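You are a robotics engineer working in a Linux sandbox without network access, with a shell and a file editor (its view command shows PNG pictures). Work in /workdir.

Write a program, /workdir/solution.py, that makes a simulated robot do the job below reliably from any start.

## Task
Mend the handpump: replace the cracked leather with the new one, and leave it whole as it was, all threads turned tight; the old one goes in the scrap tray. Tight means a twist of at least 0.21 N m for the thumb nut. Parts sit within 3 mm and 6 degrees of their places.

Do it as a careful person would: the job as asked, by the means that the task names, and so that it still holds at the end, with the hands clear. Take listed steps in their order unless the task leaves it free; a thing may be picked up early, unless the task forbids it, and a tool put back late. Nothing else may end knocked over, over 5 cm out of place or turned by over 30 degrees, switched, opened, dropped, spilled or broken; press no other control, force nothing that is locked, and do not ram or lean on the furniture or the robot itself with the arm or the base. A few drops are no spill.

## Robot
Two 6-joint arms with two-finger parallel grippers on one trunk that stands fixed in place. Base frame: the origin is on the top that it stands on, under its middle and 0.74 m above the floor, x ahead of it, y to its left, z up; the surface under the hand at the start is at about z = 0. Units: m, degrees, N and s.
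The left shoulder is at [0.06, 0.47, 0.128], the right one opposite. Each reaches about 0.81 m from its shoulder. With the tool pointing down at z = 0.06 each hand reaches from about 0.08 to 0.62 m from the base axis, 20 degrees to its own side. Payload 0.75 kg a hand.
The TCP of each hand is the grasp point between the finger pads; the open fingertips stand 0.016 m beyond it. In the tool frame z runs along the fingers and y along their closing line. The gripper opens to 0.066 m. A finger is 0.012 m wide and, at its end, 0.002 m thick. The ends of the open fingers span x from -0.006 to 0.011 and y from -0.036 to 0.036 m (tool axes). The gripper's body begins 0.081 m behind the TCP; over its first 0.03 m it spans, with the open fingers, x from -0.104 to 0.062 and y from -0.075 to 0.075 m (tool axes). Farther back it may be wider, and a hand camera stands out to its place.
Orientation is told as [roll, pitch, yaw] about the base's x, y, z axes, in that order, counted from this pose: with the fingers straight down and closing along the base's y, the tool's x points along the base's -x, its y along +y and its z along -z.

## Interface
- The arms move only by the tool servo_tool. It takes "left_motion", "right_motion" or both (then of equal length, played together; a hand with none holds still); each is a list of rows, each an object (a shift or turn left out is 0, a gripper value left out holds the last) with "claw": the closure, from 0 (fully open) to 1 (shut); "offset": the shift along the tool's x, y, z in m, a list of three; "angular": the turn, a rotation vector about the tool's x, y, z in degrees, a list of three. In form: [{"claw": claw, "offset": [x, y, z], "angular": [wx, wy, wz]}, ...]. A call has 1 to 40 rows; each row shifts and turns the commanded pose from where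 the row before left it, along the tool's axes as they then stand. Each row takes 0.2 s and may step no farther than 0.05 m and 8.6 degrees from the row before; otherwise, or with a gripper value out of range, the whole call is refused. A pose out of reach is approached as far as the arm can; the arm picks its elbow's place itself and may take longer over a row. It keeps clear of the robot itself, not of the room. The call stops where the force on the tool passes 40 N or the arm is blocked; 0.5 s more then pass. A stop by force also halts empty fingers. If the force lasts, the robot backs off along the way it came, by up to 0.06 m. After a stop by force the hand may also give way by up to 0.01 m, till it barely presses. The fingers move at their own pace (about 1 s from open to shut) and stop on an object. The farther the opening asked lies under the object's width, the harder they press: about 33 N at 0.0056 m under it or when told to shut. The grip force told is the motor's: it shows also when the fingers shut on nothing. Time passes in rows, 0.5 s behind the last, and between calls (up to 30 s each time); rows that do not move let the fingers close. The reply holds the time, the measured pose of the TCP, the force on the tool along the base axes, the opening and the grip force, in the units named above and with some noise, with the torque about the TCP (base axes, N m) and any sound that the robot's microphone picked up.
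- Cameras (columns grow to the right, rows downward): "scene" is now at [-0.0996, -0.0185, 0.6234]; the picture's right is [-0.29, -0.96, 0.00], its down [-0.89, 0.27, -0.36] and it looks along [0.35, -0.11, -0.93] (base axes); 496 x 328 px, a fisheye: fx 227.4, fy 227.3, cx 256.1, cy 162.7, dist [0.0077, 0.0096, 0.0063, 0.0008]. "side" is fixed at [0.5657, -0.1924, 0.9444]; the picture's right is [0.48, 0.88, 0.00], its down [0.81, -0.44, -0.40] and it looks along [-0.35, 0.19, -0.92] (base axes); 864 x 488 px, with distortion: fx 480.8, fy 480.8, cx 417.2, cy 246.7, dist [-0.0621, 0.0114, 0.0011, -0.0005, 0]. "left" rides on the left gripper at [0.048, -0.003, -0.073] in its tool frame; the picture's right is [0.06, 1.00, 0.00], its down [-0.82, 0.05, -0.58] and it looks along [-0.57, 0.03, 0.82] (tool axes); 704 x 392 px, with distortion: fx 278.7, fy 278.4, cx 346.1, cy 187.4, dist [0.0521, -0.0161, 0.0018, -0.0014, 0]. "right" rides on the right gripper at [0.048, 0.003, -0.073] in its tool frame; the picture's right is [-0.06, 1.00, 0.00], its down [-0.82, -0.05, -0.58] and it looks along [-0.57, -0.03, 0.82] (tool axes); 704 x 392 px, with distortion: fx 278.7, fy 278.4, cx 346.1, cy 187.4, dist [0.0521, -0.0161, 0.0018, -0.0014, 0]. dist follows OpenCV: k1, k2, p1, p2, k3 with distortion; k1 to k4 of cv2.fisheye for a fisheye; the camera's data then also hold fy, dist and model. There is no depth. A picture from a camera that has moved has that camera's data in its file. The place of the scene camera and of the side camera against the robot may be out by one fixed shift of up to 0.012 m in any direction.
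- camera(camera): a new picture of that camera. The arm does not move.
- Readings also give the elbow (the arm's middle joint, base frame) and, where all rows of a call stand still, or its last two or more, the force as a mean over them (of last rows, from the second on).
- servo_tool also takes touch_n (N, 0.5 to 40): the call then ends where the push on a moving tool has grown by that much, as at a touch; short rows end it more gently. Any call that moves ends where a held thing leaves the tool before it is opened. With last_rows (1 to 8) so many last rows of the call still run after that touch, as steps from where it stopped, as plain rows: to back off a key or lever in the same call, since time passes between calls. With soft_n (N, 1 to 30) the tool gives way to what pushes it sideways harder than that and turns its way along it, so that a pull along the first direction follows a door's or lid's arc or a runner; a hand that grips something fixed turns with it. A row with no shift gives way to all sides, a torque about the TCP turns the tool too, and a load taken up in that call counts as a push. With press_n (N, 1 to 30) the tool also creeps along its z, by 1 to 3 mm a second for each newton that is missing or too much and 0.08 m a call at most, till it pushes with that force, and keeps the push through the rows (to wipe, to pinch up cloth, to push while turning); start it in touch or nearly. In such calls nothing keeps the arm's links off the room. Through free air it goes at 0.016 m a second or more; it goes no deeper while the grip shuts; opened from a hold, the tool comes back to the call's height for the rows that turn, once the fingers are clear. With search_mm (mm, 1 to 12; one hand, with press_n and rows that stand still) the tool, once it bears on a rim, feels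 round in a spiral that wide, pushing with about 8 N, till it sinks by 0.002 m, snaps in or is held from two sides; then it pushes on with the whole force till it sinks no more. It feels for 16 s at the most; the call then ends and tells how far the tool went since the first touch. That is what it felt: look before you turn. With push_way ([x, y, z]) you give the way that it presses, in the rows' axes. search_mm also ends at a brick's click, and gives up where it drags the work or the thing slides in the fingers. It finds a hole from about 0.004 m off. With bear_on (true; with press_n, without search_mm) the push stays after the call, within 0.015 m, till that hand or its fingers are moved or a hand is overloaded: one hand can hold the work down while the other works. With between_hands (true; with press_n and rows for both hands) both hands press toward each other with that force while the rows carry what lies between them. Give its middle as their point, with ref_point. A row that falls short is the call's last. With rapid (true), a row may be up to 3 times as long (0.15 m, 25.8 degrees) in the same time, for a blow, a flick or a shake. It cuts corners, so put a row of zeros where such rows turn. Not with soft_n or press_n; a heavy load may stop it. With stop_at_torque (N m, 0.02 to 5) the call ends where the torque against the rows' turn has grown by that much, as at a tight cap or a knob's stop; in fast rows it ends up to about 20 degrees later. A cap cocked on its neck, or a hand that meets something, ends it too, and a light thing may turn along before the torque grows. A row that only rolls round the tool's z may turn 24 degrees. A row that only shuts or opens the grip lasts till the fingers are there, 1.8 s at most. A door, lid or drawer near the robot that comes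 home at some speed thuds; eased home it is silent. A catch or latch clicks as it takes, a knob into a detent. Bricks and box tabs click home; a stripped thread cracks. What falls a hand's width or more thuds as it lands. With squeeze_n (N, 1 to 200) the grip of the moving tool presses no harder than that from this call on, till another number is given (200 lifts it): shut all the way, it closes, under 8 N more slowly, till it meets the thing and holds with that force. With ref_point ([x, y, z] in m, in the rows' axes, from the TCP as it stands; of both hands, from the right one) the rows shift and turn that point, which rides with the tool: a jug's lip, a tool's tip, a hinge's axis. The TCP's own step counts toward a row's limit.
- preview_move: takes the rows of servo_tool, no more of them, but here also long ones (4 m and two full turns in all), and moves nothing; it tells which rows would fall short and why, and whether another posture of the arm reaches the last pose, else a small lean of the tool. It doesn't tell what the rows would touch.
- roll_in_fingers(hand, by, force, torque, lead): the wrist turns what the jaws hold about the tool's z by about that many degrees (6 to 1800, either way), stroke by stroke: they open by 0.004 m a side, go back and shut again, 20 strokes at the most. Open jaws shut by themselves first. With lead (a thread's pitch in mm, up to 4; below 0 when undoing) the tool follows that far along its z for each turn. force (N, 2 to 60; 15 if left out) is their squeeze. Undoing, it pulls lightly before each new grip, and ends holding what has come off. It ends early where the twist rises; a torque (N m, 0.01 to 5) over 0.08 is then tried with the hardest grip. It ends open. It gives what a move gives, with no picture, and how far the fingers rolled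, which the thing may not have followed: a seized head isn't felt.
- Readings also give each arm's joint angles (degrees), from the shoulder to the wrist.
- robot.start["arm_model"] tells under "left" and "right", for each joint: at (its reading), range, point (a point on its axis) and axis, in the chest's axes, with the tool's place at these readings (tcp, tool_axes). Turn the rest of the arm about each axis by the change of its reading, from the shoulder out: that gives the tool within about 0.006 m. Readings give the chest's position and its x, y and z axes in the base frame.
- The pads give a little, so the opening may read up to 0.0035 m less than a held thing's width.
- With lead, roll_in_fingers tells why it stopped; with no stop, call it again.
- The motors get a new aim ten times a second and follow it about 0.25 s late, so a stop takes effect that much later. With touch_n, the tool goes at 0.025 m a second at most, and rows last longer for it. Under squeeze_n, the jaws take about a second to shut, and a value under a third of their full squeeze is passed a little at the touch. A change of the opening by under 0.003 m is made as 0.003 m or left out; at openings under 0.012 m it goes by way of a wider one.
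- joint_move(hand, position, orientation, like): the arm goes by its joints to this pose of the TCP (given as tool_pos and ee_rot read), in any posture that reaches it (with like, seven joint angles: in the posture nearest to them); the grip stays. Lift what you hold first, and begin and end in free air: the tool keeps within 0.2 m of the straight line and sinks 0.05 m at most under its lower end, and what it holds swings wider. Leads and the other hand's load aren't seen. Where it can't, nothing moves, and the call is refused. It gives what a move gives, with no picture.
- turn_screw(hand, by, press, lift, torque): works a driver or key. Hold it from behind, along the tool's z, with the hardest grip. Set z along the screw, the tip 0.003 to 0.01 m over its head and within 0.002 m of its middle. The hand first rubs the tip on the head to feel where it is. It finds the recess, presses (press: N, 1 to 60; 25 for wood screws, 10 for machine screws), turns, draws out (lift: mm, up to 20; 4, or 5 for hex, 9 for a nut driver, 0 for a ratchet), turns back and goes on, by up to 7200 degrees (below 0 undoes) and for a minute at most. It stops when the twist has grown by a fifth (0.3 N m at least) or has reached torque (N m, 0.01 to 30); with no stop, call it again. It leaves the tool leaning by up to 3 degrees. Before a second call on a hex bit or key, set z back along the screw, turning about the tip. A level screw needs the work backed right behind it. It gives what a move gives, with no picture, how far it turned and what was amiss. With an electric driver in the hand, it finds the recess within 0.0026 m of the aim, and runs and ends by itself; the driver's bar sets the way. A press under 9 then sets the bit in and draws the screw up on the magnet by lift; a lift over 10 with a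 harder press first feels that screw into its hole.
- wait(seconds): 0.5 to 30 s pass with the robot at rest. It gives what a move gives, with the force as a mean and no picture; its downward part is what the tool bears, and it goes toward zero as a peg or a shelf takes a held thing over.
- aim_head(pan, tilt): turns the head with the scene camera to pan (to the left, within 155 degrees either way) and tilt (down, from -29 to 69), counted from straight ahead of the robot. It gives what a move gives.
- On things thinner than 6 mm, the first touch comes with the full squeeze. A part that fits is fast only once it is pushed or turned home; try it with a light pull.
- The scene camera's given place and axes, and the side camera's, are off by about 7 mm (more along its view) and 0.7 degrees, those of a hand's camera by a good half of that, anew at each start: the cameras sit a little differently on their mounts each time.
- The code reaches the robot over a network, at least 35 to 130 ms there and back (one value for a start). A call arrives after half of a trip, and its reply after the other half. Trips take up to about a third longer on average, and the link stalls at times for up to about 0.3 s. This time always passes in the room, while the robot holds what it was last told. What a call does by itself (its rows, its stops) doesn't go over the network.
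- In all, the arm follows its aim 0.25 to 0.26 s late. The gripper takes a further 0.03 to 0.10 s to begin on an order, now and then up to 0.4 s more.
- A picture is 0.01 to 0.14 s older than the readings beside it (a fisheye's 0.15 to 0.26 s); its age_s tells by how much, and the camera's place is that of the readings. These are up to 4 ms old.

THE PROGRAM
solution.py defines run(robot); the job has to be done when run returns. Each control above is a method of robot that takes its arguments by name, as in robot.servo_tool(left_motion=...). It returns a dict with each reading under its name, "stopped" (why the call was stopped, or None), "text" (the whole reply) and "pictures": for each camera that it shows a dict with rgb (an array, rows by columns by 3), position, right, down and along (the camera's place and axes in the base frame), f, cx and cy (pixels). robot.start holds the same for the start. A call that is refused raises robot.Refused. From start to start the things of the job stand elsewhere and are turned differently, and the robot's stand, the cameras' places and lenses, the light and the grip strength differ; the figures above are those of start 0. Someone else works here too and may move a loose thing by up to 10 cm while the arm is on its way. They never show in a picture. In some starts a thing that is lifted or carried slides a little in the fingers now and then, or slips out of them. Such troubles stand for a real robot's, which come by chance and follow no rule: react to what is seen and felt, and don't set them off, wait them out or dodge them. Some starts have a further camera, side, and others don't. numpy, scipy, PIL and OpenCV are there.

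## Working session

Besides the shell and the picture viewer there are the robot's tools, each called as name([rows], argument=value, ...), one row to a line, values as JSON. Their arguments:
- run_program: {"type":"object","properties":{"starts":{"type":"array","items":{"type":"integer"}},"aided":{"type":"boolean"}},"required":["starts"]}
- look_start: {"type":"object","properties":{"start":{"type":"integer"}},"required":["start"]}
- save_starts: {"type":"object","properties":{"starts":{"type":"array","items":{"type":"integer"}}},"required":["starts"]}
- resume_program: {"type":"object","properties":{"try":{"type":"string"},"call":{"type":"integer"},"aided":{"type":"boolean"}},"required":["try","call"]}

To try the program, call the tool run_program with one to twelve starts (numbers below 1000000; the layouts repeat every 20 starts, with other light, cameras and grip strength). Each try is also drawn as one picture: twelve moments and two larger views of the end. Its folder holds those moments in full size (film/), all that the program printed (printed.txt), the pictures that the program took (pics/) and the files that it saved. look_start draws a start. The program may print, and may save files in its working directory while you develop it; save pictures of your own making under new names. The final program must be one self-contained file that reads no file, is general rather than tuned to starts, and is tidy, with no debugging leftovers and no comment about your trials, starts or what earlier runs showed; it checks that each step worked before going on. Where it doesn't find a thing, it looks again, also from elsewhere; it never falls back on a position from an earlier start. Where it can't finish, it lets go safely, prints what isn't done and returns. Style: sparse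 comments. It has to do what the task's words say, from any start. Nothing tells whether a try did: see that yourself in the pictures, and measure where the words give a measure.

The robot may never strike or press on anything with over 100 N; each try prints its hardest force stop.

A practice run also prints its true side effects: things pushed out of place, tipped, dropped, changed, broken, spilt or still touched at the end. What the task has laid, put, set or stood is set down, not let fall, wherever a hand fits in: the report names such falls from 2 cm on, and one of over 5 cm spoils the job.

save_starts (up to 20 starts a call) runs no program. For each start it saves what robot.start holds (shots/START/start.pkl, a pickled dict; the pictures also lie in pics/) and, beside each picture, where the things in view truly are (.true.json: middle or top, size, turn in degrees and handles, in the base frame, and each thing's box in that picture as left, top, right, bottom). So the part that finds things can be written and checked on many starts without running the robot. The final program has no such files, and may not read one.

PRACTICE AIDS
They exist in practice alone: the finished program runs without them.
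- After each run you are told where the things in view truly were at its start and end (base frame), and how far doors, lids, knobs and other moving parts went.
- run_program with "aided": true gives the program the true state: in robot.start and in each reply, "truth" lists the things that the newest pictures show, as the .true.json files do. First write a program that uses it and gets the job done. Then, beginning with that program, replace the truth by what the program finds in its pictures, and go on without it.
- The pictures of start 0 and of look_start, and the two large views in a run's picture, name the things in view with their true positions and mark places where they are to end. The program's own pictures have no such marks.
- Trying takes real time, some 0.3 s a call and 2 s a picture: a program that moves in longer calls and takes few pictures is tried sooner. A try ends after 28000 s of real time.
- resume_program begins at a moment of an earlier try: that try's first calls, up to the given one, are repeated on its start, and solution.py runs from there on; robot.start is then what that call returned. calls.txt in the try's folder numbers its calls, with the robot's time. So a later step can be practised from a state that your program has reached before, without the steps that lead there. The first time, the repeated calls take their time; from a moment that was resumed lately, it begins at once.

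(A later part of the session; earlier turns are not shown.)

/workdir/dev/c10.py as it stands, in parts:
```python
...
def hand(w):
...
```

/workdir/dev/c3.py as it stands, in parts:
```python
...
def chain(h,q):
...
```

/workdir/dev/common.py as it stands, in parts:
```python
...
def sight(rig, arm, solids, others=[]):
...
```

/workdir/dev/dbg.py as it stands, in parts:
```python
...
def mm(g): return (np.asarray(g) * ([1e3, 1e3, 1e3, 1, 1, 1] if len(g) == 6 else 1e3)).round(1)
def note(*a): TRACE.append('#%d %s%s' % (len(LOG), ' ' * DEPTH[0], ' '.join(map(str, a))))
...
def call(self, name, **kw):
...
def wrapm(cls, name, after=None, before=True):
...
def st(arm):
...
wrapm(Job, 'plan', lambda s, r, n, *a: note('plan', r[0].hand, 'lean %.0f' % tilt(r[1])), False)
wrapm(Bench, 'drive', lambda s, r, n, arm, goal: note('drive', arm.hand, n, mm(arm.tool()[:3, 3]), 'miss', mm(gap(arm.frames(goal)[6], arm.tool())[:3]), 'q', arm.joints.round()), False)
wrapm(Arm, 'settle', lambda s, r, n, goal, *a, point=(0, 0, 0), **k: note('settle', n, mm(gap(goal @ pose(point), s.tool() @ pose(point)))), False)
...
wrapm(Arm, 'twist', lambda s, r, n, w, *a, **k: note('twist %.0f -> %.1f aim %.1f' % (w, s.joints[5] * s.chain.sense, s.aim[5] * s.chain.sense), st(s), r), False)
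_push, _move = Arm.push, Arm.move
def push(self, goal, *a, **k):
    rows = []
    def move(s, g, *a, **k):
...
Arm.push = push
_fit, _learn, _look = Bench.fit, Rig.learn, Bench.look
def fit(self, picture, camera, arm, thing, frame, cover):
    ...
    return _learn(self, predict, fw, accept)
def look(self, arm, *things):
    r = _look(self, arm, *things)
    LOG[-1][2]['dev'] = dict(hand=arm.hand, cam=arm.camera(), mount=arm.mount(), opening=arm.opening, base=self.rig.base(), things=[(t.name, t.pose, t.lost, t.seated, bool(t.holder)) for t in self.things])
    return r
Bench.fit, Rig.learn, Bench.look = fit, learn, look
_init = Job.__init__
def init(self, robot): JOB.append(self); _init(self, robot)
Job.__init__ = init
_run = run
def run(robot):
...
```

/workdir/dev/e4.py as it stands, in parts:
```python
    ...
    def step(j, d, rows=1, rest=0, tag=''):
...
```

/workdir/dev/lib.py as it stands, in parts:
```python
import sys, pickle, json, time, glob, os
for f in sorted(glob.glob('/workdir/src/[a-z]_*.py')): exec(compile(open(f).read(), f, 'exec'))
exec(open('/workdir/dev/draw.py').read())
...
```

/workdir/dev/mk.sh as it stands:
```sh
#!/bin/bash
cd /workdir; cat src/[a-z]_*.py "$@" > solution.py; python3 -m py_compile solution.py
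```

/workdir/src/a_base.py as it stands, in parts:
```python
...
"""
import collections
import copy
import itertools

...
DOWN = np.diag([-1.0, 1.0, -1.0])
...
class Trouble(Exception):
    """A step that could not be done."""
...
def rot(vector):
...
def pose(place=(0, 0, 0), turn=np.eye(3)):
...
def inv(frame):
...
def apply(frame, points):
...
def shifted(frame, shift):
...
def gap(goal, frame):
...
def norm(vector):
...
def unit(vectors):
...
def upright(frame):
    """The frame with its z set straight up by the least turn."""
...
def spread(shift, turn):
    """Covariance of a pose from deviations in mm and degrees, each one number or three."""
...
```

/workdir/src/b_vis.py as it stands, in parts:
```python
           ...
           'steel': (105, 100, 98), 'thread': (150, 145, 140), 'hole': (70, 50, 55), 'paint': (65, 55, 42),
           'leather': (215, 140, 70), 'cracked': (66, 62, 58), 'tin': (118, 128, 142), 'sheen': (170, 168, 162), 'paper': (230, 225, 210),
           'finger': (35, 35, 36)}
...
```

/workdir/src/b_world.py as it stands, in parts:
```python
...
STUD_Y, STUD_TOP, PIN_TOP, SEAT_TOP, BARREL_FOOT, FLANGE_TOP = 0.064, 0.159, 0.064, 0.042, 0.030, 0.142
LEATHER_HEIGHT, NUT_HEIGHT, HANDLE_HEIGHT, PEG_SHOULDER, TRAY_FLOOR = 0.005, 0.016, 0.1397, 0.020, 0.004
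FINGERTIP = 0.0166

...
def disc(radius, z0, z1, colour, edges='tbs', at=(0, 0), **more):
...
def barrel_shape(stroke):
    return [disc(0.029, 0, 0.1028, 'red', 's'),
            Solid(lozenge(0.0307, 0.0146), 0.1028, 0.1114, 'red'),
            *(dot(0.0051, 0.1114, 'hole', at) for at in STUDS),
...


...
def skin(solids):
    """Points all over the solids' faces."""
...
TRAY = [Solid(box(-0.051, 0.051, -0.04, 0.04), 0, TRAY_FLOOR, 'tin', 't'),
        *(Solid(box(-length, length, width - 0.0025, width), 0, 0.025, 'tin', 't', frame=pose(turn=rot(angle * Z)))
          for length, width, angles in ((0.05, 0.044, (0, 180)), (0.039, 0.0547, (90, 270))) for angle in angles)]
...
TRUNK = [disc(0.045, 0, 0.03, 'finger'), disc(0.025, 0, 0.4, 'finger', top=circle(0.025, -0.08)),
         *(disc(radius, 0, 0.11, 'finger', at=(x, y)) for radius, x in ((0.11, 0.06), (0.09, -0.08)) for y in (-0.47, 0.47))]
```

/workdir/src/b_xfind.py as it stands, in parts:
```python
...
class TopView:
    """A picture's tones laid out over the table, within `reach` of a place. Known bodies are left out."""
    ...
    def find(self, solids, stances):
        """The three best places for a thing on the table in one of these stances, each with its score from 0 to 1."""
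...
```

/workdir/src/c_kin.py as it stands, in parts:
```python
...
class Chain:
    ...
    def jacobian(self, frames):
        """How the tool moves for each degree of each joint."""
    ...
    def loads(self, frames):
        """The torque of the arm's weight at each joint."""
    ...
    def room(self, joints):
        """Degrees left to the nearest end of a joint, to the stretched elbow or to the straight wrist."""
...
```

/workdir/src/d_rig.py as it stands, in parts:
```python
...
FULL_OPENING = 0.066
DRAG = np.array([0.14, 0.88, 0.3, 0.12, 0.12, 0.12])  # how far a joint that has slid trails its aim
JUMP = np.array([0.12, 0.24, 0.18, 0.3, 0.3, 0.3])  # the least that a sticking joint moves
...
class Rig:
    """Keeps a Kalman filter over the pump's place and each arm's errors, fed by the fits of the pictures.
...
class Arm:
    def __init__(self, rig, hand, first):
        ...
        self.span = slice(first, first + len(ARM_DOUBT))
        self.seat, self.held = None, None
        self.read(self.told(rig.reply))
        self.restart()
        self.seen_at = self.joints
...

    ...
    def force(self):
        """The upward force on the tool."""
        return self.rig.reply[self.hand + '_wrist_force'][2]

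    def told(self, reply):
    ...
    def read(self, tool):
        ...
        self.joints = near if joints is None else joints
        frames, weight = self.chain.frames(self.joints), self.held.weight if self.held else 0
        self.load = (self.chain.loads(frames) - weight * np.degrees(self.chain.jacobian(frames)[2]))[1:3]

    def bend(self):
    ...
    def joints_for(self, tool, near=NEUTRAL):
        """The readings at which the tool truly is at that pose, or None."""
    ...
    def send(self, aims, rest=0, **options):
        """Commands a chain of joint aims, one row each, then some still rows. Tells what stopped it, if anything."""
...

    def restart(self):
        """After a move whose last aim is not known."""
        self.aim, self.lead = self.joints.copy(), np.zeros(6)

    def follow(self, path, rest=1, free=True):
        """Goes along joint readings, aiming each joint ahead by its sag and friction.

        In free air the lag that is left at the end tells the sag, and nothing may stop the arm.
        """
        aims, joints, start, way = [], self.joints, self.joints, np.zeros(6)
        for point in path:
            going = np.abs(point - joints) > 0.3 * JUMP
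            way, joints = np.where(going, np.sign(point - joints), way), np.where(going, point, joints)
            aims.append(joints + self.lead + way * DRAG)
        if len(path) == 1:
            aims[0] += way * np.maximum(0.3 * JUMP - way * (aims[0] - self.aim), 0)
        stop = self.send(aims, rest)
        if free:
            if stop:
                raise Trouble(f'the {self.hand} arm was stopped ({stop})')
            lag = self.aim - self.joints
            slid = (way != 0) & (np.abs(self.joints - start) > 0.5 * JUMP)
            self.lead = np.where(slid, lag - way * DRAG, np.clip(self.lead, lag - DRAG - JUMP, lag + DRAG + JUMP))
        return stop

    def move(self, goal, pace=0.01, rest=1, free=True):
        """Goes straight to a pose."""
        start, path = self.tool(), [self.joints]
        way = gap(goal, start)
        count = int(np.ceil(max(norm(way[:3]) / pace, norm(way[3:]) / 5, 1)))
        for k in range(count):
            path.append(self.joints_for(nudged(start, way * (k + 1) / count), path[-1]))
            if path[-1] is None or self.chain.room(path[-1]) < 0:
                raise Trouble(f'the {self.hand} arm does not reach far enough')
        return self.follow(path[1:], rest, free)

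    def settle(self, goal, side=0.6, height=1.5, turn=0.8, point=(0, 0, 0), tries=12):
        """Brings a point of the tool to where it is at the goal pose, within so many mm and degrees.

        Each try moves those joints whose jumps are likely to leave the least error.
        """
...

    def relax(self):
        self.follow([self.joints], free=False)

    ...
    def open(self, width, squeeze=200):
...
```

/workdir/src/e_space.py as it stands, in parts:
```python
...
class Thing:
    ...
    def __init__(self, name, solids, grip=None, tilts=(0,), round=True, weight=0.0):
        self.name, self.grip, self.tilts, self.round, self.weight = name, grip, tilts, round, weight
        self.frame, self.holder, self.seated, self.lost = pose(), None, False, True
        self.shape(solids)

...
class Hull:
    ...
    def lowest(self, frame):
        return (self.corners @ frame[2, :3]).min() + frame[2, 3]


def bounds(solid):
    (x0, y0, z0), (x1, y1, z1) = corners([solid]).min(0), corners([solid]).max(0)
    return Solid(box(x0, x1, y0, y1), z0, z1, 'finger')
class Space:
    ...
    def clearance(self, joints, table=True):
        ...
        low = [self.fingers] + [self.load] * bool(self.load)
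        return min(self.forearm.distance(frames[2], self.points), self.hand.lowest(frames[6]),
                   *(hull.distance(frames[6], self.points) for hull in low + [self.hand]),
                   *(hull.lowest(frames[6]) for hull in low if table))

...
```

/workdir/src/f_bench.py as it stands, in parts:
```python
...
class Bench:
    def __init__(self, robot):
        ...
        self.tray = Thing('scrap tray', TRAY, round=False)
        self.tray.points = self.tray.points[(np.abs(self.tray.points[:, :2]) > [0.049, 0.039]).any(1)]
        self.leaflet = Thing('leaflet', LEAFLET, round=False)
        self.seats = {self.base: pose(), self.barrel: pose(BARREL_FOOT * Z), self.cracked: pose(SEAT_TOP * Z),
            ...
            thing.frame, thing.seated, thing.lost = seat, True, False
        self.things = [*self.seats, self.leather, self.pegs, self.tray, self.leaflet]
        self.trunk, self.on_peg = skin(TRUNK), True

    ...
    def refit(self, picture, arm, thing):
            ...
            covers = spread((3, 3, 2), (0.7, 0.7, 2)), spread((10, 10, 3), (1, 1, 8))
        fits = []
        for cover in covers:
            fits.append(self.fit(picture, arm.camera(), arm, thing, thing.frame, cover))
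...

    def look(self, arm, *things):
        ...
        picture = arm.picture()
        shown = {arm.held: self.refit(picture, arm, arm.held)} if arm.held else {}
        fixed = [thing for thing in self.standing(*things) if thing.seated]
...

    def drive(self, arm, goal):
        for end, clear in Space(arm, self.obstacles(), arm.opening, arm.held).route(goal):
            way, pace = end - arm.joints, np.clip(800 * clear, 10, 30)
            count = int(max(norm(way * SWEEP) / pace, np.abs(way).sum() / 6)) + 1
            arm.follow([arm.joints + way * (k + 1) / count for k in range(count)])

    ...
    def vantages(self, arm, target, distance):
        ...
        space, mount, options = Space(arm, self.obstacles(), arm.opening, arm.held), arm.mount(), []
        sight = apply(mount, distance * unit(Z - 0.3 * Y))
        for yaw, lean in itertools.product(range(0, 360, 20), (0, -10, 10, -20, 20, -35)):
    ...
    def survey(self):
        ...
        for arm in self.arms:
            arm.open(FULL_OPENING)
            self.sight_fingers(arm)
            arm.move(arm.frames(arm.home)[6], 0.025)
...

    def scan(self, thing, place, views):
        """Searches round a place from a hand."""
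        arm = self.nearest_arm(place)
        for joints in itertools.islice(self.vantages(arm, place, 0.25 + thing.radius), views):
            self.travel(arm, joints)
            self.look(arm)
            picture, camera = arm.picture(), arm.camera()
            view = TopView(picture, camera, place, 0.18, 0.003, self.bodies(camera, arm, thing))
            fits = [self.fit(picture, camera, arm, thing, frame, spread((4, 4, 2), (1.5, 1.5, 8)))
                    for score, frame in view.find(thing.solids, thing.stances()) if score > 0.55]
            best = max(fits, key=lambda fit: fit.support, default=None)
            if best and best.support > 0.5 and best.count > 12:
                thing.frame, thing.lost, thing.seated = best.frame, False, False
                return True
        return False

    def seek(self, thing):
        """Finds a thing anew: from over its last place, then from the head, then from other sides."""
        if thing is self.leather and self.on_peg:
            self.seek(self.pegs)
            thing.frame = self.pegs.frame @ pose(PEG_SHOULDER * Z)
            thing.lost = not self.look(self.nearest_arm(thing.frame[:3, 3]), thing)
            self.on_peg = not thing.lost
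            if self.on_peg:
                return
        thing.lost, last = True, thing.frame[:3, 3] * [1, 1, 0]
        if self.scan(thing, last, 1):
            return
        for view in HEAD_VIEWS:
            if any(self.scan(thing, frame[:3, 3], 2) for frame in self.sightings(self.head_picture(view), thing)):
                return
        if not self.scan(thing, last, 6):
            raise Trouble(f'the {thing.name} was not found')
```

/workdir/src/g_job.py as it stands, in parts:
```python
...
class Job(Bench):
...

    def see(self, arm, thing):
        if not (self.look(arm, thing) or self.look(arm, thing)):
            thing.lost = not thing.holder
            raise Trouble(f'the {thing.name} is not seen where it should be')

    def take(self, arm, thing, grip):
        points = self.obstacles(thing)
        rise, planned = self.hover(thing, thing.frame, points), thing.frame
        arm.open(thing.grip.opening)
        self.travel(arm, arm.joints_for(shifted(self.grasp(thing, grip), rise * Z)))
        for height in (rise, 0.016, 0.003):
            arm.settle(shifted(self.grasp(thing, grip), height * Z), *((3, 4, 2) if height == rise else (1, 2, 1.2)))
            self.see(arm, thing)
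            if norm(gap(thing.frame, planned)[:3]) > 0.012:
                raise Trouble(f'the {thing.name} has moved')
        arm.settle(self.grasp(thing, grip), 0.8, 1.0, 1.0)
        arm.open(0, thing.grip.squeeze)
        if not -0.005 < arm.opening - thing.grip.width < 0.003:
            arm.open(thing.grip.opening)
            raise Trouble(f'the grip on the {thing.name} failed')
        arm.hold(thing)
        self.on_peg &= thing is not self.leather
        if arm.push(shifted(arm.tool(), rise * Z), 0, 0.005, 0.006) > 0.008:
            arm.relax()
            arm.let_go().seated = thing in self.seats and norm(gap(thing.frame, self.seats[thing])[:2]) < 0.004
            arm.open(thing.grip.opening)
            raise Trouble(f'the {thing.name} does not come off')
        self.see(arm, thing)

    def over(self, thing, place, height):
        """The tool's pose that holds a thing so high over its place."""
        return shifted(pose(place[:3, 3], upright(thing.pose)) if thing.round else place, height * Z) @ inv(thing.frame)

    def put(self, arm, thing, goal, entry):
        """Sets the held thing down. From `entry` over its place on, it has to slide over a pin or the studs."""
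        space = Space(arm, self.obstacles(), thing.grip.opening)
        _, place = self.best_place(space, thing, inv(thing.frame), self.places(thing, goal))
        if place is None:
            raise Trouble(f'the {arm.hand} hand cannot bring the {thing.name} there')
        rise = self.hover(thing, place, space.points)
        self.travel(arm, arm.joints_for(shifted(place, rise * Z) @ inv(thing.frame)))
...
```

View /workdir/tmp/a.png

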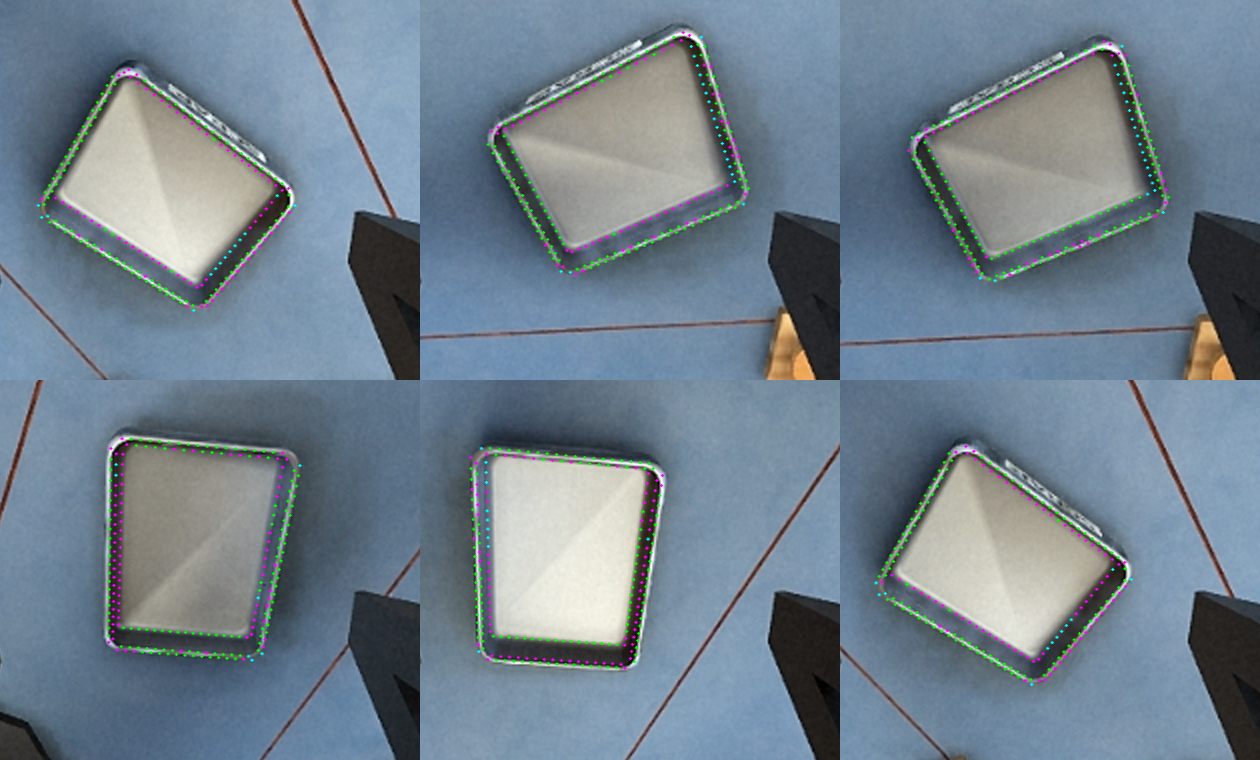

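```bash
cd /workdir && cat > dev/ed.py <<'EOF'
def sub(f,a,b):
    f='/workdir/src/'+f+'.py'; s=open(f).read(); assert s.count(a)==1,(f,a,s.count(a)); open(f,'w').write(s.replace(a,b))
def between(f,a,z,b):
    """replace from a up to (not including) z; z None = end"""
    f='/workdir/src/'+f+'.py'; s=open(f).read(); assert s.count(a)==1,(f,a,s.count(a)); i=s.index(a); j=len(s) if z is None else s.index(z,i+1); open(f,'w').write(s[:i]+b+s[j:])
EOF
python3 - <<'EOF'
exec(open('/workdir/dev/ed.py').read())
sub('b_vis',", 'sheen': (170, 168, 162)","")
sub('d_rig',"DRAG = np.array([0.14, 0.88, 0.3, 0.12, 0.12, 0.12])  # how far a joint that has slid trails its aim",
"""SOFTNESS = np.array([0, 0.2, 0.145, 0.7, 0.7, 0])  # how far a joint sags from its aim for each N m
DRAG = np.array([0.1, 0.95, 0.33, 0.1, 0.15, 0.12])  # how far a joint that has slid trails its aim""")
sub('d_rig',"""        self.seat, self.held = None, None
""","""        self.seat, self.held = None, None
        self.bias, self.drag = np.zeros(6), DRAG
""")
sub('d_rig','''        """The upward force on the tool."""
        return self.rig.reply[self.hand + '_wrist_force'][2]
''','''        """The upward force on the tool and its load."""
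        return self.rig.reply[self.hand + '_wrist_force'][2] + self.burden

    @property
    def burden(self):
        return self.held.weight if self.held else 0
''')
sub('d_rig',"""        frames, weight = self.chain.frames(self.joints), self.held.weight if self.held else 0
        self.load = (self.chain.loads(frames) - weight * np.degrees(self.chain.jacobian(frames)[2]))[1:3]
""","""        self.load = self.torques(self.joints)[1:3]

    def torques(self, joints):
        frames = self.chain.frames(joints)
        return self.chain.loads(frames) - self.burden * np.degrees(self.chain.jacobian(frames)[2])
""")
between('d_rig','    def restart(self):','    def move(self','''    def restart(self):
        """After a move whose last aim is not known."""
        self.aim, self.astray = self.joints.copy(), True

    def holding_aim(self, joints):
        return joints + self.bias - SOFTNESS * self.torques(joints)

    def anchor(self):
        """In free air, sets the robot's commanded pose outright, since rows only shift it."""
        aim = self.holding_aim(self.joints)
        tool = self.chain.frames(aim)[6]
        angles = Rotation.from_matrix(tool[:3, :3] @ DOWN).as_euler('xyz', degrees=True)
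        self.astray = False
        try:
            self.rig.call('joint_move', hand=self.hand, position=tool[:3, 3].tolist(), orientation=angles.tolist(),
                          like=np.insert(aim, 2, 0).tolist())
        except Trouble:
            return
        self.aim = aim

    def follow(self, path, rest=1, free=True):
        """Goes along joint readings, aiming each joint ahead by its sag and friction.

        In free air the lag that is left at the end corrects both, and nothing may stop the arm.
        """
        aims, joints, start, way = [], self.joints, self.joints, np.zeros(6)
        for point in path:
            going = np.abs(point - joints) > 0.3 * JUMP
            way, joints = np.where(going, np.sign(point - joints), way), np.where(going, point, joints)
            aims.append(self.holding_aim(joints) + way * self.drag)
        if len(path) == 1:
            aims[0] += way * np.maximum(0.3 * JUMP - way * (aims[0] - self.aim), 0)
        stop = self.send(aims, rest)
        if free:
            if stop:
                raise Trouble(f'the {self.hand} arm was stopped ({stop})')
            lag = self.aim - self.holding_aim(self.joints)
            slid = (way != 0) & (np.abs(self.joints - start) > 0.5 * JUMP)
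            excess = np.where(slid, lag - way * self.drag, lag - np.clip(lag, -self.drag - JUMP, self.drag + JUMP))
            self.bias = self.bias + 0.45 * excess
            self.drag = np.clip(self.drag + 0.25 * way * excess, 0.4 * DRAG, 1.8 * DRAG)
        return stop

''')
between('d_rig','    def push(self','    def relax(self','''    def push(self, goal, step=0.002, force=10):
        """Goes straight up or down to a pose in short steps, unless something holds it back. Tells how far it stays from it."""
        left = goal[2, 3] - self.tool()[2, 3]
        way, left = np.sign(left), abs(left)
        short = left
        while left > 0.0005 and left - short < 0.012:
            short = min(short, left) - step
            stop = self.move(shifted(goal, -way * short * Z), step / 2, rest=2, free=False)
            left = way * (goal[2, 3] - self.tool()[2, 3])
            if stop or -way * self.force > force:
                break
        return left

    def dip(self, goal, point, depth):
        """Takes a point of the tool down through its place at the goal pose by the shoulder alone, while the other joints stick."""
        joints = self.joints_for(goal, self.joints)
        if joints is None:
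            raise Trouble(f'the {self.hand} arm does not reach far enough')
        shoulder = np.eye(6)[1]
        self.settle(self.frames(joints + shoulder * 0.0025 / self.chain.jacobian(self.frames(joints))[2, 1])[6], 0.45, 1.2, point=point)
        first = max(self.aim[1], self.holding_aim(self.joints)[1] + self.drag[1] - 0.3)
        for aim in first + 0.2 * np.arange(1, 14):
            stop = self.send([self.aim + shoulder * (aim - self.aim[1])], 2)
            if stop or self.force > 10 or self.tool()[2, 3] < goal[2, 3] - depth:
                break

''')
# wall
sub('b_world',"FINGERTIP = 0.0166","FINGERTIP, STROKE, WALL_X = 0.0166, 0.04, 0.39")
sub('e_space',"""        return (self.corners @ frame[2, :3]).min() + frame[2, 3]
""","""        return (self.corners @ frame[2, :3]).min() + frame[2, 3]

    def from_wall(self, frame):
        return WALL_X - (self.corners @ frame[0, :3]).max() - frame[0, 3]
""")
sub('e_space',"self.hand.lowest(frames[6]),\n","self.hand.lowest(frames[6]), self.hand.from_wall(frames[6]),\n")
sub('e_space',"self.frame, self.holder, self.seated, self.lost = pose(), None, False, True","self.frame, self.holder, self.seated, self.lost, self.misses = pose(), None, False, True, 0")
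# bench
sub('f_bench',"        self.tray.points = self.tray.points[(np.abs(self.tray.points[:, :2]) > [0.049, 0.039]).any(1)]\n","        self.tray.points = skin(TRAY[1:])\n")
sub('f_bench',"self.trunk, self.on_peg = skin(TRUNK), True","self.trunk, self.on_peg, self.stroke = skin(TRUNK), True, 0.0")
sub('f_bench',"""    def drive(self, arm, goal):
        for end""","""    def drive(self, arm, goal):
        space = Space(arm, self.obstacles(), arm.opening, arm.held)
        if arm.astray and space.clearance(arm.joints) > 0.02:
            arm.anchor()
        for end""")
sub('f_bench',"in Space(arm, self.obstacles(), arm.opening, arm.held).route(goal):","in space.route(goal):")
sub('f_bench',"""            arm.open(FULL_OPENING)
""","""            arm.anchor()
            arm.open(FULL_OPENING)
""")
sub('f_bench',"sight = apply(mount, distance * unit(Z - 0.3 * Y))","sight = apply(mount, distance * unit(Z - 0.3 * Y + 0.65 * X * bool(arm.held)))")
between('f_bench',"""        fits = []
        for cover in covers:""",'    def look(self','''        guesses = [(thing.frame, cover) for cover in covers]
        if thing is self.barrel and thing.holder:
            guesses += [(thing.frame @ pose((self.stroke - stroke) * Z), covers[1]) for stroke in np.linspace(0, STROKE, 5)]
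        fits = []
        for frame, cover in guesses:
            fits.append(self.fit(picture, arm.camera(), arm, thing, frame, cover))
            if fits[-1].support > 0.7 and fits[-1].surprise < 3:
                break
        best = max(fits, key=lambda fit: fit.support - 0.01 * fit.surprise)
        if best.support < 0.45 or best.count < 12:
            return False
        thing.frame = best.frame
        if thing is self.barrel and thing.holder:
            self.set_stroke(apply(inv(thing.frame), thing.grip.pad)[2] - HANDLE_HEIGHT)
        return True

    def set_stroke(self, stroke):
        """Notes how far the plunger is drawn out of the barrel."""
        self.stroke = min(stroke, STROKE) if stroke > 0.004 else 0.0
        self.barrel.shape(barrel_shape(self.stroke))
        self.barrel.grip = self.barrel.grip._replace(height=HANDLE_HEIGHT + self.stroke)

''')
between('f_bench','    def scan(self',None,'''    def scan(self, thing, place, views):
        """Searches from a hand: where the thing was, then on the table round a place."""
        arm = self.nearest_arm(place)
        for joints in itertools.islice(self.vantages(arm, place, 0.25 + thing.radius), views):
            self.travel(arm, joints)
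            picture = arm.picture()
            self.study(picture, arm)
            camera = arm.camera()
            view = TopView(picture, camera, place, 0.18, 0.003, self.bodies(camera, arm, thing))
            guesses = [frame for score, frame in view.find(thing.solids, thing.stances()) if score > 0.55]
            fits = [self.fit(picture, camera, arm, thing, frame, spread((4, 4, 2), (1.5, 1.5, 8))) for frame in [thing.frame] + guesses]
            best = max(fits, key=lambda fit: fit.support * (fit.count > 12))
            if best.support > 0.5 and best.count > 12:
                self.found(thing, best.frame)
                return True
        return False

    def found(self, thing, frame):
        seat = self.seats.get(thing)
        thing.frame, thing.lost = frame, False
        thing.seated = seat is not None and norm(gap(frame, seat) / [0.004, 0.004, 0.012, 6, 6, np.inf]) < 1

    def seek(self, thing):
        """Finds a thing anew: from over its last place, then from the head, then from other sides."""
        if thing is self.leather and self.on_peg:
            self.seek(self.pegs)
            thing.frame = self.pegs.frame @ pose(PEG_SHOULDER * Z)
            thing.lost = not self.look(self.nearest_arm(thing.frame[:3, 3]), thing)
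            self.on_peg = not thing.lost
            if self.on_peg:
                return
        thing.lost, last = True, thing.frame[:3, 3].copy()
        if self.scan(thing, last, 1):
            return
        for view in HEAD_VIEWS:
            if any(self.scan(thing, frame[:3, 3], 2) for frame in self.sightings(self.head_picture(view), thing)):
                return
        if not self.scan(thing, last * [1, 1, 0], 6):
            raise Trouble(f'the {thing.name} was not found')
''')
between('f_bench','    def look(self',"        shown = {","""    def look(self, arm, *things):
        return self.study(arm.picture(), arm, *things)

    def study(self, picture, arm, *things):
        \"\"\"Corrects the arm by the pump in its picture, then these things. Tells whether they all showed.

        With no things named, it tells whether the pump showed.
        \"\"\"
""")
sub('f_bench',"""        self.things = [*self.seats, self.leather, self.pegs, self.tray, self.leaflet]
""","""        self.seats[self.leather] = self.seats[self.cracked]
        self.things = [*self.seats, self.pegs, self.tray, self.leaflet]
""")
between('g_job','    def see(self',None,'''    def see(self, arm, thing):
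        """Makes sure of a thing by sight. The cracked leather is too dark for that against the iron and the fingers."""
        faint = thing is self.cracked and (thing.seated or thing.holder)
        if not (self.look(arm, thing) or faint or self.look(arm, thing)):
            thing.lost = not thing.holder
            raise Trouble(f'the {thing.name} is not seen where it should be')

    def take(self, arm, thing, grip):
        rise, planned = self.hover(thing, thing.frame, self.obstacles(thing)), thing.frame
        arm.open(thing.grip.opening)
        self.travel(arm, arm.joints_for(shifted(self.grasp(thing, grip), rise * Z)))
        for height in (rise, 0.016, 0.003):
            arm.settle(shifted(self.grasp(thing, grip), height * Z), *((3, 4, 2) if height == rise else (1, 2, 1.2)))
            self.see(arm, thing)
            if norm(gap(thing.frame, planned)[:3]) > 0.012:
                raise Trouble(f'the {thing.name} has moved')
        arm.settle(self.grasp(thing, grip), 0.8, 1.0, 1.0)
        arm.open(0, thing.grip.squeeze)
        if not -0.005 < arm.opening - thing.grip.width < 0.003:
            arm.open(thing.grip.opening)
            raise Trouble(f'the grip on the {thing.name} failed')
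        start = thing.frame
        arm.hold(thing)
        self.on_peg &= thing is not self.leather
        while thing.pose[2, 3] < start[2, 3] + rise - 0.004:
            if arm.push(shifted(arm.tool(), (start[2, 3] + rise - thing.pose[2, 3]) * Z), 0.005, 16) > 0.004:
                arm.push(start @ inv(thing.frame))
                self.release(arm, rise)
                raise Trouble(f'the {thing.name} does not come off')
            self.see(arm, thing)

    def release(self, arm, rise):
        arm.relax()
        thing = arm.let_go()
        self.found(thing, upright(thing.frame))
        arm.open(thing.grip.opening)
        arm.move(shifted(arm.tool(), 0.018 * Z), 0.006)
        thing.lost = not (self.look(arm, thing) or self.look(arm, thing))
        arm.move(shifted(arm.tool(), (rise - 0.018) * Z))

    def over(self, thing, place, height):
        """The tool's pose that holds a thing so high over its place."""
        return shifted(pose(place[:3, 3], upright(thing.pose)) if thing.round else place, height * Z) @ inv(thing.frame)

    def put(self, arm, thing, goal, entry=0.0):
        """Sets the held thing down. From `entry` over its place on, it has to slide over a pin or the studs."""
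        space = Space(arm, self.obstacles(), thing.grip.opening)
        _, place = self.best_place(space, thing, inv(thing.frame), self.places(thing, goal))
        if place is None:
            raise Trouble(f'the {arm.hand} hand cannot bring the {thing.name} there')
        rise = self.hover(thing, place, space.points)
        if goal is self.tray:
            self.travel(arm, arm.joints_for(shifted(place, 0.09 * Z) @ inv(thing.frame)))
            self.see(arm, goal)
            place = pose(self.places(thing, goal)[0][1][:3, 3], place)
        self.travel(arm, arm.joints_for(shifted(place, rise * Z) @ inv(thing.frame)))
        self.see(arm, thing)
        point = apply(thing.frame, (0.1 if thing is self.barrel else 0) * Z)
        for height in (rise, entry + 0.005, entry + 0.003) if entry else (0.012,):
            arm.settle(self.over(thing, place, height), 0.6 if height < rise and entry else 2, point=point)
            self.see(arm, thing)
        if entry:
            aside = rot(137 * thing.misses * Z) @ X * 0.0012 * (thing.misses > 1)
            arm.dip(self.over(thing, shifted(place, aside), entry), point, 0.003)
        beyond = 0.004 if entry else 0.008
        if arm.push(self.over(thing, place, -beyond)) > beyond + (0.003 if entry else 0.008):
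            arm.move(self.over(thing, place, rise), 0.005, free=False)
            raise Trouble(f'the {thing.name} does not go down into its place')
        if thing is self.barrel and self.stroke:
            standing, home = thing.pose, shifted(arm.tool(), -(self.stroke + 0.003) * Z)
            self.set_stroke(arm.push(home, 0.003, 25) - 0.003)
            thing.frame = inv(arm.tool()) @ standing
        if entry:
            thing.frame = inv(arm.tool()) @ pose(place[:3, 3], thing.pose)
        self.release(arm, rise)
        if goal is self.tray:
            goal.lost = thing.lost = True

    def arrived(self, thing, goal):
        if thing.holder or thing.lost:
            return False
        if goal is ASIDE:
            return not thing.seated
        if goal is self.tray:
            return (np.abs(apply(inv(goal.frame), thing.frame[:3, 3])) < [0.04, 0.03, 0.015]).all()
        return thing.seated and thing.frame[2, 3] < goal[2, 3] + 0.0025

    def carry(self, thing, goal, entry=0.0):
        """Brings a thing to its goal from wherever it is. After some misses it is set down and taken anew."""
        for _ in range(3):
            for item in (goal, thing):
                if isinstance(item, Thing) and item.lost:
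                    self.seek(item)
            if self.arrived(thing, goal):
                thing.misses = 0
                return
            if thing.holder and thing.misses % 3 == 2 and goal is not ASIDE:
                self.put(thing.holder, thing, ASIDE)
                continue
            if not thing.holder:
                arm, grip = self.plan(thing, goal)
                self.take(arm, thing, grip)
            try:
                self.put(thing.holder, thing, goal, entry)
            except Trouble:
                thing.misses += 1
                raise
        raise Trouble(f'the {thing.name} does not stay in its place')

    def astride(self, arm, nut, height, twist):
        """The lean and the joint readings of the most upright pose that reaches over a nut's stud."""
        point = np.r_[nut.frame[:2, 3], nut.frame[2, 3] + nut.grip.height + height]
        outward = unit((point - arm.frames(arm.joints)[0][:3, 3]) * [1, 1, 0])
        for lean in range(30):
            joints = arm.joints_for(pose(point, rot(lean * np.cross(outward, Z)) @ DOWN) @ pose(-np.array(nut.grip.pad)))
            if joints is not None and arm.chain.room(np.r_[joints[:5], 0]) > 11:
                return lean, np.r_[joints[:5], twist]
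        return np.inf, None

    def centre(self, arm, nut, height, *margins):
        joints = self.astride(arm, nut, height, arm.joints[5])[1]
        if joints is None:
            raise Trouble(f'the {arm.hand} arm does not reach the {nut.name}')
        arm.settle(arm.frames(joints)[6], *margins)

    def straddle(self, nut):
        """Brings the hand that reaches it best over a nut on its stud."""
        arm = min(self.arms, key=lambda arm: (self.astride(arm, nut, 0, 0)[0], arm is not self.nearest_arm(nut.frame[:3, 3])))
        arm.open(nut.grip.opening)
        self.travel(arm, self.astride(arm, nut, 0.036, np.clip(arm.joints[5], -150, 150))[1])
        self.see(arm, nut)
        self.centre(arm, nut, 0.018, 1.5, 2, 1.5)
        return arm

    def wind_back(self, arm, nut, twist):
        """Opens the fingers round a nut and turns the wrist back. Tells how high the nut stands over the flange."""
        arm.open(nut.grip.opening)
        arm.twist(twist)
        self.centre(arm, nut, 0, 1.2)
        self.see(arm, nut)
        self.centre(arm, nut, 0, 0.7)
        return nut.frame[2, 3] - FLANGE_TOP

    def leave(self, arm, nut):
        arm.open(nut.grip.opening)
        arm.twist(0)
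        self.centre(arm, nut, 0.03, 3, 4, 2)

    def undo(self, nut):
        """Turns a nut back until it rises no more."""
        arm, last = self.straddle(nut), -1.0
        for _ in range(16):
            height = self.wind_back(arm, nut, WRIST_END)
            arm.open(0)
            arm.twist(WRIST_END - 30, 10)
            arm.twist(-WRIST_END)
            if height > THREAD - 0.002 and height - last < 0.0005:
                return self.leave(arm, nut)
            last = height
        self.leave(arm, nut)
        raise Trouble(f'the {nut.name} does not come undone')

    def remove(self, nut):
        if nut.lost:
            self.seek(nut)
        if nut.seated:
            self.undo(nut)
        self.carry(nut, ASIDE)

    def restore(self, nut):
        self.carry(nut, shifted(self.seats[nut], THREAD * Z), STUD_TOP - FLANGE_TOP - THREAD)
        self.fasten(nut)

    def back_off(self):
        for arm in self.arms:
            if Space(arm, self.obstacles(), arm.opening, arm.held).clearance(arm.joints) < 0.012:
                arm.move(shifted(arm.tool(), 0.03 * Z), 0.005, free=False)

    def persist(self, step, *arguments):
        for _ in range(6):
            try:
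                return step(*arguments)
            except Trouble as trouble:
                print('Trying again:', trouble)
                self.back_off()
        return step(*arguments)

    def steps(self):
        seats = self.seats
        return [('find the new leather', self.seek, self.leather),
                ('find the scrap tray', self.seek, self.tray),
                *((f'take off the {nut.name}', self.remove, nut) for nut in self.nuts),
                ('lift off the barrel', self.carry, self.barrel, ASIDE),
                ('take off the weight', self.carry, self.weight, ASIDE),
                ('lay the cracked leather in the tray', self.carry, self.cracked, self.tray),
                ('fit the new leather', self.carry, self.leather, seats[self.leather], PIN_TOP - SEAT_TOP),
                ('put the weight back', self.carry, self.weight, seats[self.weight], PIN_TOP - SEAT_TOP - LEATHER_HEIGHT),
                ('put the barrel back', self.carry, self.barrel, seats[self.barrel], STUD_TOP - BARREL_FOOT - FLANGE_HEIGHT),
                *((f'do up the {nut.name}', self.restore, nut) for nut in self.nuts)]

    def give_up(self):
        """Sets down what a hand holds and takes the hands away, as far as that can be done."""
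        for arm in self.arms:
            with contextlib.suppress(Trouble):
                self.back_off()
                if arm.held:
                    self.persist(lambda: arm.held and self.put(arm, arm.held, ASIDE))
            with contextlib.suppress(Trouble):
                self.park(arm)


def run(robot):
    job = Job(robot)
    steps = job.steps()
    try:
        job.survey()
        while steps:
            job.persist(*steps[0][1:])
            steps.pop(0)
        for arm in job.arms:
            job.persist(job.park, arm)
        print('The pump is mended.')
    except Trouble as trouble:
        print(f'Stopped: {trouble}. Not done:', '; '.join(step[0] for step in steps) or 'take the hands away')
        job.give_up()
''')
sub('a_base',"import collections\n","import collections\nimport contextlib\n")
sub('b_world',"FINGERTIP, STROKE, WALL_X = 0.0166, 0.04, 0.39","FLANGE_HEIGHT, THREAD, STROKE, FINGERTIP, WALL_X = 0.1028, 0.008, 0.04, 0.0166, 0.39")
sub('b_world',"disc(0.029, 0, 0.1028, 'red', 's')","disc(0.029, 0, FLANGE_HEIGHT, 'red', 's')")
sub('b_world',"0.0146), 0.1028, 0.1114","0.0146), FLANGE_HEIGHT, 0.1114")
EOF
cat > dev/e8.py <<'EOF'

def fasten(self, nut):
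    arm = self.straddle(nut)
    for k in range(12):
        height, done = self.wind_back(arm, nut, -WRIST_END), False
        arm.open(0)
        if k < 2:
            arm.push(shifted(arm.tool(), -0.001 * Z), 0.001, 6)
        if height > 0.0018:
            arm.twist(-WRIST_END + 30, 10)
            arm.twist(WRIST_END)
        else:
            for a in range(-160, 166, 8):
                arm.twist(a, 4, rest=2)
                done |= abs(arm.rig.reply[arm.hand + '_ft_torque'][2]) > .15
                if done: break
            if done:
                for b in range(1, 30):
                    arm.twist(a + b, 5, rest=2)
                    if abs(arm.rig.reply[arm.hand + '_ft_torque'][2]) > .4: break
                break
    self.leave(arm, nut)
Job.fasten = fasten
EOF
python3 - <<'EOF'
s=open('/workdir/dev/dbg.py').read()
s=s.replace("_fit, _learn, _look = Bench.fit, Rig.learn, Bench.look","_fit, _learn, _look = Bench.fit, Rig.learn, Bench.study")
s=s.replace("""def look(self, arm, *things):
    r = _look(self, arm, *things)""","""def look(self, picture, arm, *things):
    r = _look(self, picture, arm, *things)""").replace("Bench.fit, Rig.learn, Bench.look = fit","Bench.fit, Rig.learn, Bench.study = fit")
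s=s.replace("_push, _move = Arm.push","wrapm(Arm, 'dip', lambda s, r, n, goal, point, d: note('dip', n, mm(gap(goal @ pose(point), s.tool() @ pose(point))), st(s)), False)\n_push, _move = Arm.push")
s=s.replace("'q', arm.joints.round())","'q', arm.joints.round(), 'bias', arm.bias[1:5].round(2), 'drag', arm.drag[1:3].round(2))")
open('/workdir/dev/dbg.py','w').write(s)
EOF
dev/mk.sh dev/e8.py dev/dbg.py && timeout 500 python3 dev/t3.py 1 0
```

```text
 1 [0, inf] [0, 0]|leL0 20/17 r1,3 c23 @0.05,0.18|riL0 19/16 r1,3 c23 @0.15,-0.02|baL0 21/16 r1,3 c13 @0.21,0.14|weL0 15/18 r4,3 c11 @-0.16,0.00|crR10 7/16 r4,5 c9|neL4 15/14 r1,6 c11|weL0 21/15 r2,4 c11|baL0 21/21 r1,4 c13|leL0 21/20 r1,3 c23|riL0 20/19 r1,4 c23 54s max 6
 0 [0, 29] [7, 1]|leL0 20/17 r1,3 c23 @0.01,0.19|riR14 20/17 r1,4 c20 @-0.07,-0.17|baL9 21/16 r1,2 c13 @-0.23,0.09|weL0 15/17 r5,3 c11 @-0.15,-0.07|crR10 8/16 r5,5 c9|neR10 19/8 r1,4 c9|weL0 21/15 r1,4 c11|baL9 21/21 r1,3 c13|leL0 21/20 r1,4 c23|riR14 21/20 r1,3 c20 44s max 5
```

run_program(starts=[1,0], aided=true)

```text
start 1: the program ran to its end; ended at 1653 s after 1000 calls; force stops 2, the hardest at 54 N; side effects: none; picture: runs/012_start1/film.png
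truly, at the start (base frame, m): new leather middle [0.278, -0.088, 0.023], turned -93.0 degrees; pump barrel middle [0.254, 0.1, 0.09], turned -90.0 degrees; thumb nut middle [0.275, 0.164, 0.15], turned -90.0 degrees; thumb nut middle [0.275, 0.036, 0.15], turned -90.0 degrees; lift pump scrap top [0.145, -0.215, 0.004], turned -68.0 degrees; pump plunger middle [0.275, 0.1, 0.117], slid to -0.0 (shut 0.0, open 0.04); peg board middle [0.278, -0.088, 0.012], turned -93.0 degrees; handpump leaflet middle [0.452, -0.259, 0.133], turned -97.0 degrees; scrap tray middle [0.145, -0.215, 0.013], turned -68.0 degrees
truly, at the end (base frame, m): new leather middle [0.275, 0.101, 0.045], turned 15.0 degrees; pump barrel middle [0.253, 0.1, 0.09], turned -90.0 degrees; thumb nut middle [0.275, 0.164, 0.15], turned -102.0 degrees; thumb nut middle [0.275, 0.036, 0.151], turned -35.0 degrees; cracked leather middle [0.145, -0.211, 0.007], turned 46.0 degrees; lift pump scrap top [0.144, -0.209, 0.004], turned -68.0 degrees; handpump leaflet middle [0.452, -0.259, 0.133], turned -97.0 degrees; pump plunger middle [0.274, 0.1, 0.119], slid to 0.0015 (shut 0.0, open 0.04); scrap tray middle [0.144, -0.209, 0.013], turned -68.0 degrees
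truly, parts that move: pump plunger slides from 0 (shut) to 40 (open) mm: -0 at the start, -0 to 1.9 on the way, 1.5 at the end
Trying again: the right thumb nut is not seen where it should be
Trying again: the right thumb nut slipped out of the fingers
The pump is mended.
calls 1000 pictures 139 cpu 163

start 0: the program ran to its end; ended at 1844 s after 1095 calls; force stops 2, the hardest at 40 N; side effects: none; picture: runs/012_start0/film.png
truly, at the start (base frame, m): new leather middle [0.441, -0.169, 0.023], turned -101.0 degrees; pump barrel middle [0.354, 0.05, 0.09], turned -90.0 degrees; thumb nut middle [0.375, 0.114, 0.15], turned -90.0 degrees; thumb nut middle [0.375, -0.014, 0.15], turned -90.0 degrees; lift pump scrap top [0.31, -0.283, 0.004], turned -85.0 degrees; pump plunger middle [0.375, 0.05, 0.117], slid to -0.0 (shut 0.0, open 0.04); scrap tray middle [0.31, -0.283, 0.013], turned -85.0 degrees; peg board middle [0.441, -0.169, 0.012], turned -101.0 degrees; handpump leaflet middle [0.622, -0.105, 0.133], turned -94.0 degrees
truly, at the end (base frame, m): new leather middle [0.375, 0.05, 0.045], turned -119.0 degrees; pump barrel middle [0.353, 0.051, 0.09], turned -90.0 degrees; thumb nut middle [0.375, 0.114, 0.15], turned -125.0 degrees; thumb nut middle [0.375, -0.014, 0.153], turned 123.0 degrees; cracked leather middle [0.309, -0.282, 0.007], turned 100.0 degrees; lift pump scrap top [0.31, -0.283, 0.004], turned -85.0 degrees; scrap tray middle [0.31, -0.283, 0.013], turned -85.0 degrees; peg board middle [0.443, -0.167, 0.012], turned -101.0 degrees
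truly, parts that move: pump plunger slides from 0 (shut) to 40 (open) mm: -0 at the start, -0 to 1.9 on the way, -0 at the end
Trying again: the scrap tray is not seen where it should be
Trying again: the scrap tray is not seen where it should be
Trying again: the right hand cannot bring the new leather there
Trying again: the right hand cannot bring the new leather there
Trying again: the right thumb nut does not go down into its place
Trying again: the right arm was stopped (stopped in row 2 (right hand): the force on the tool passed its limit at 40 N (the readings are from after the stop); the commanded pose is now the measured one)
Stopped: the right arm does not reach far enough. Not done: do up the right thumb nut
calls 1095 pictures 153 cpu 172
```

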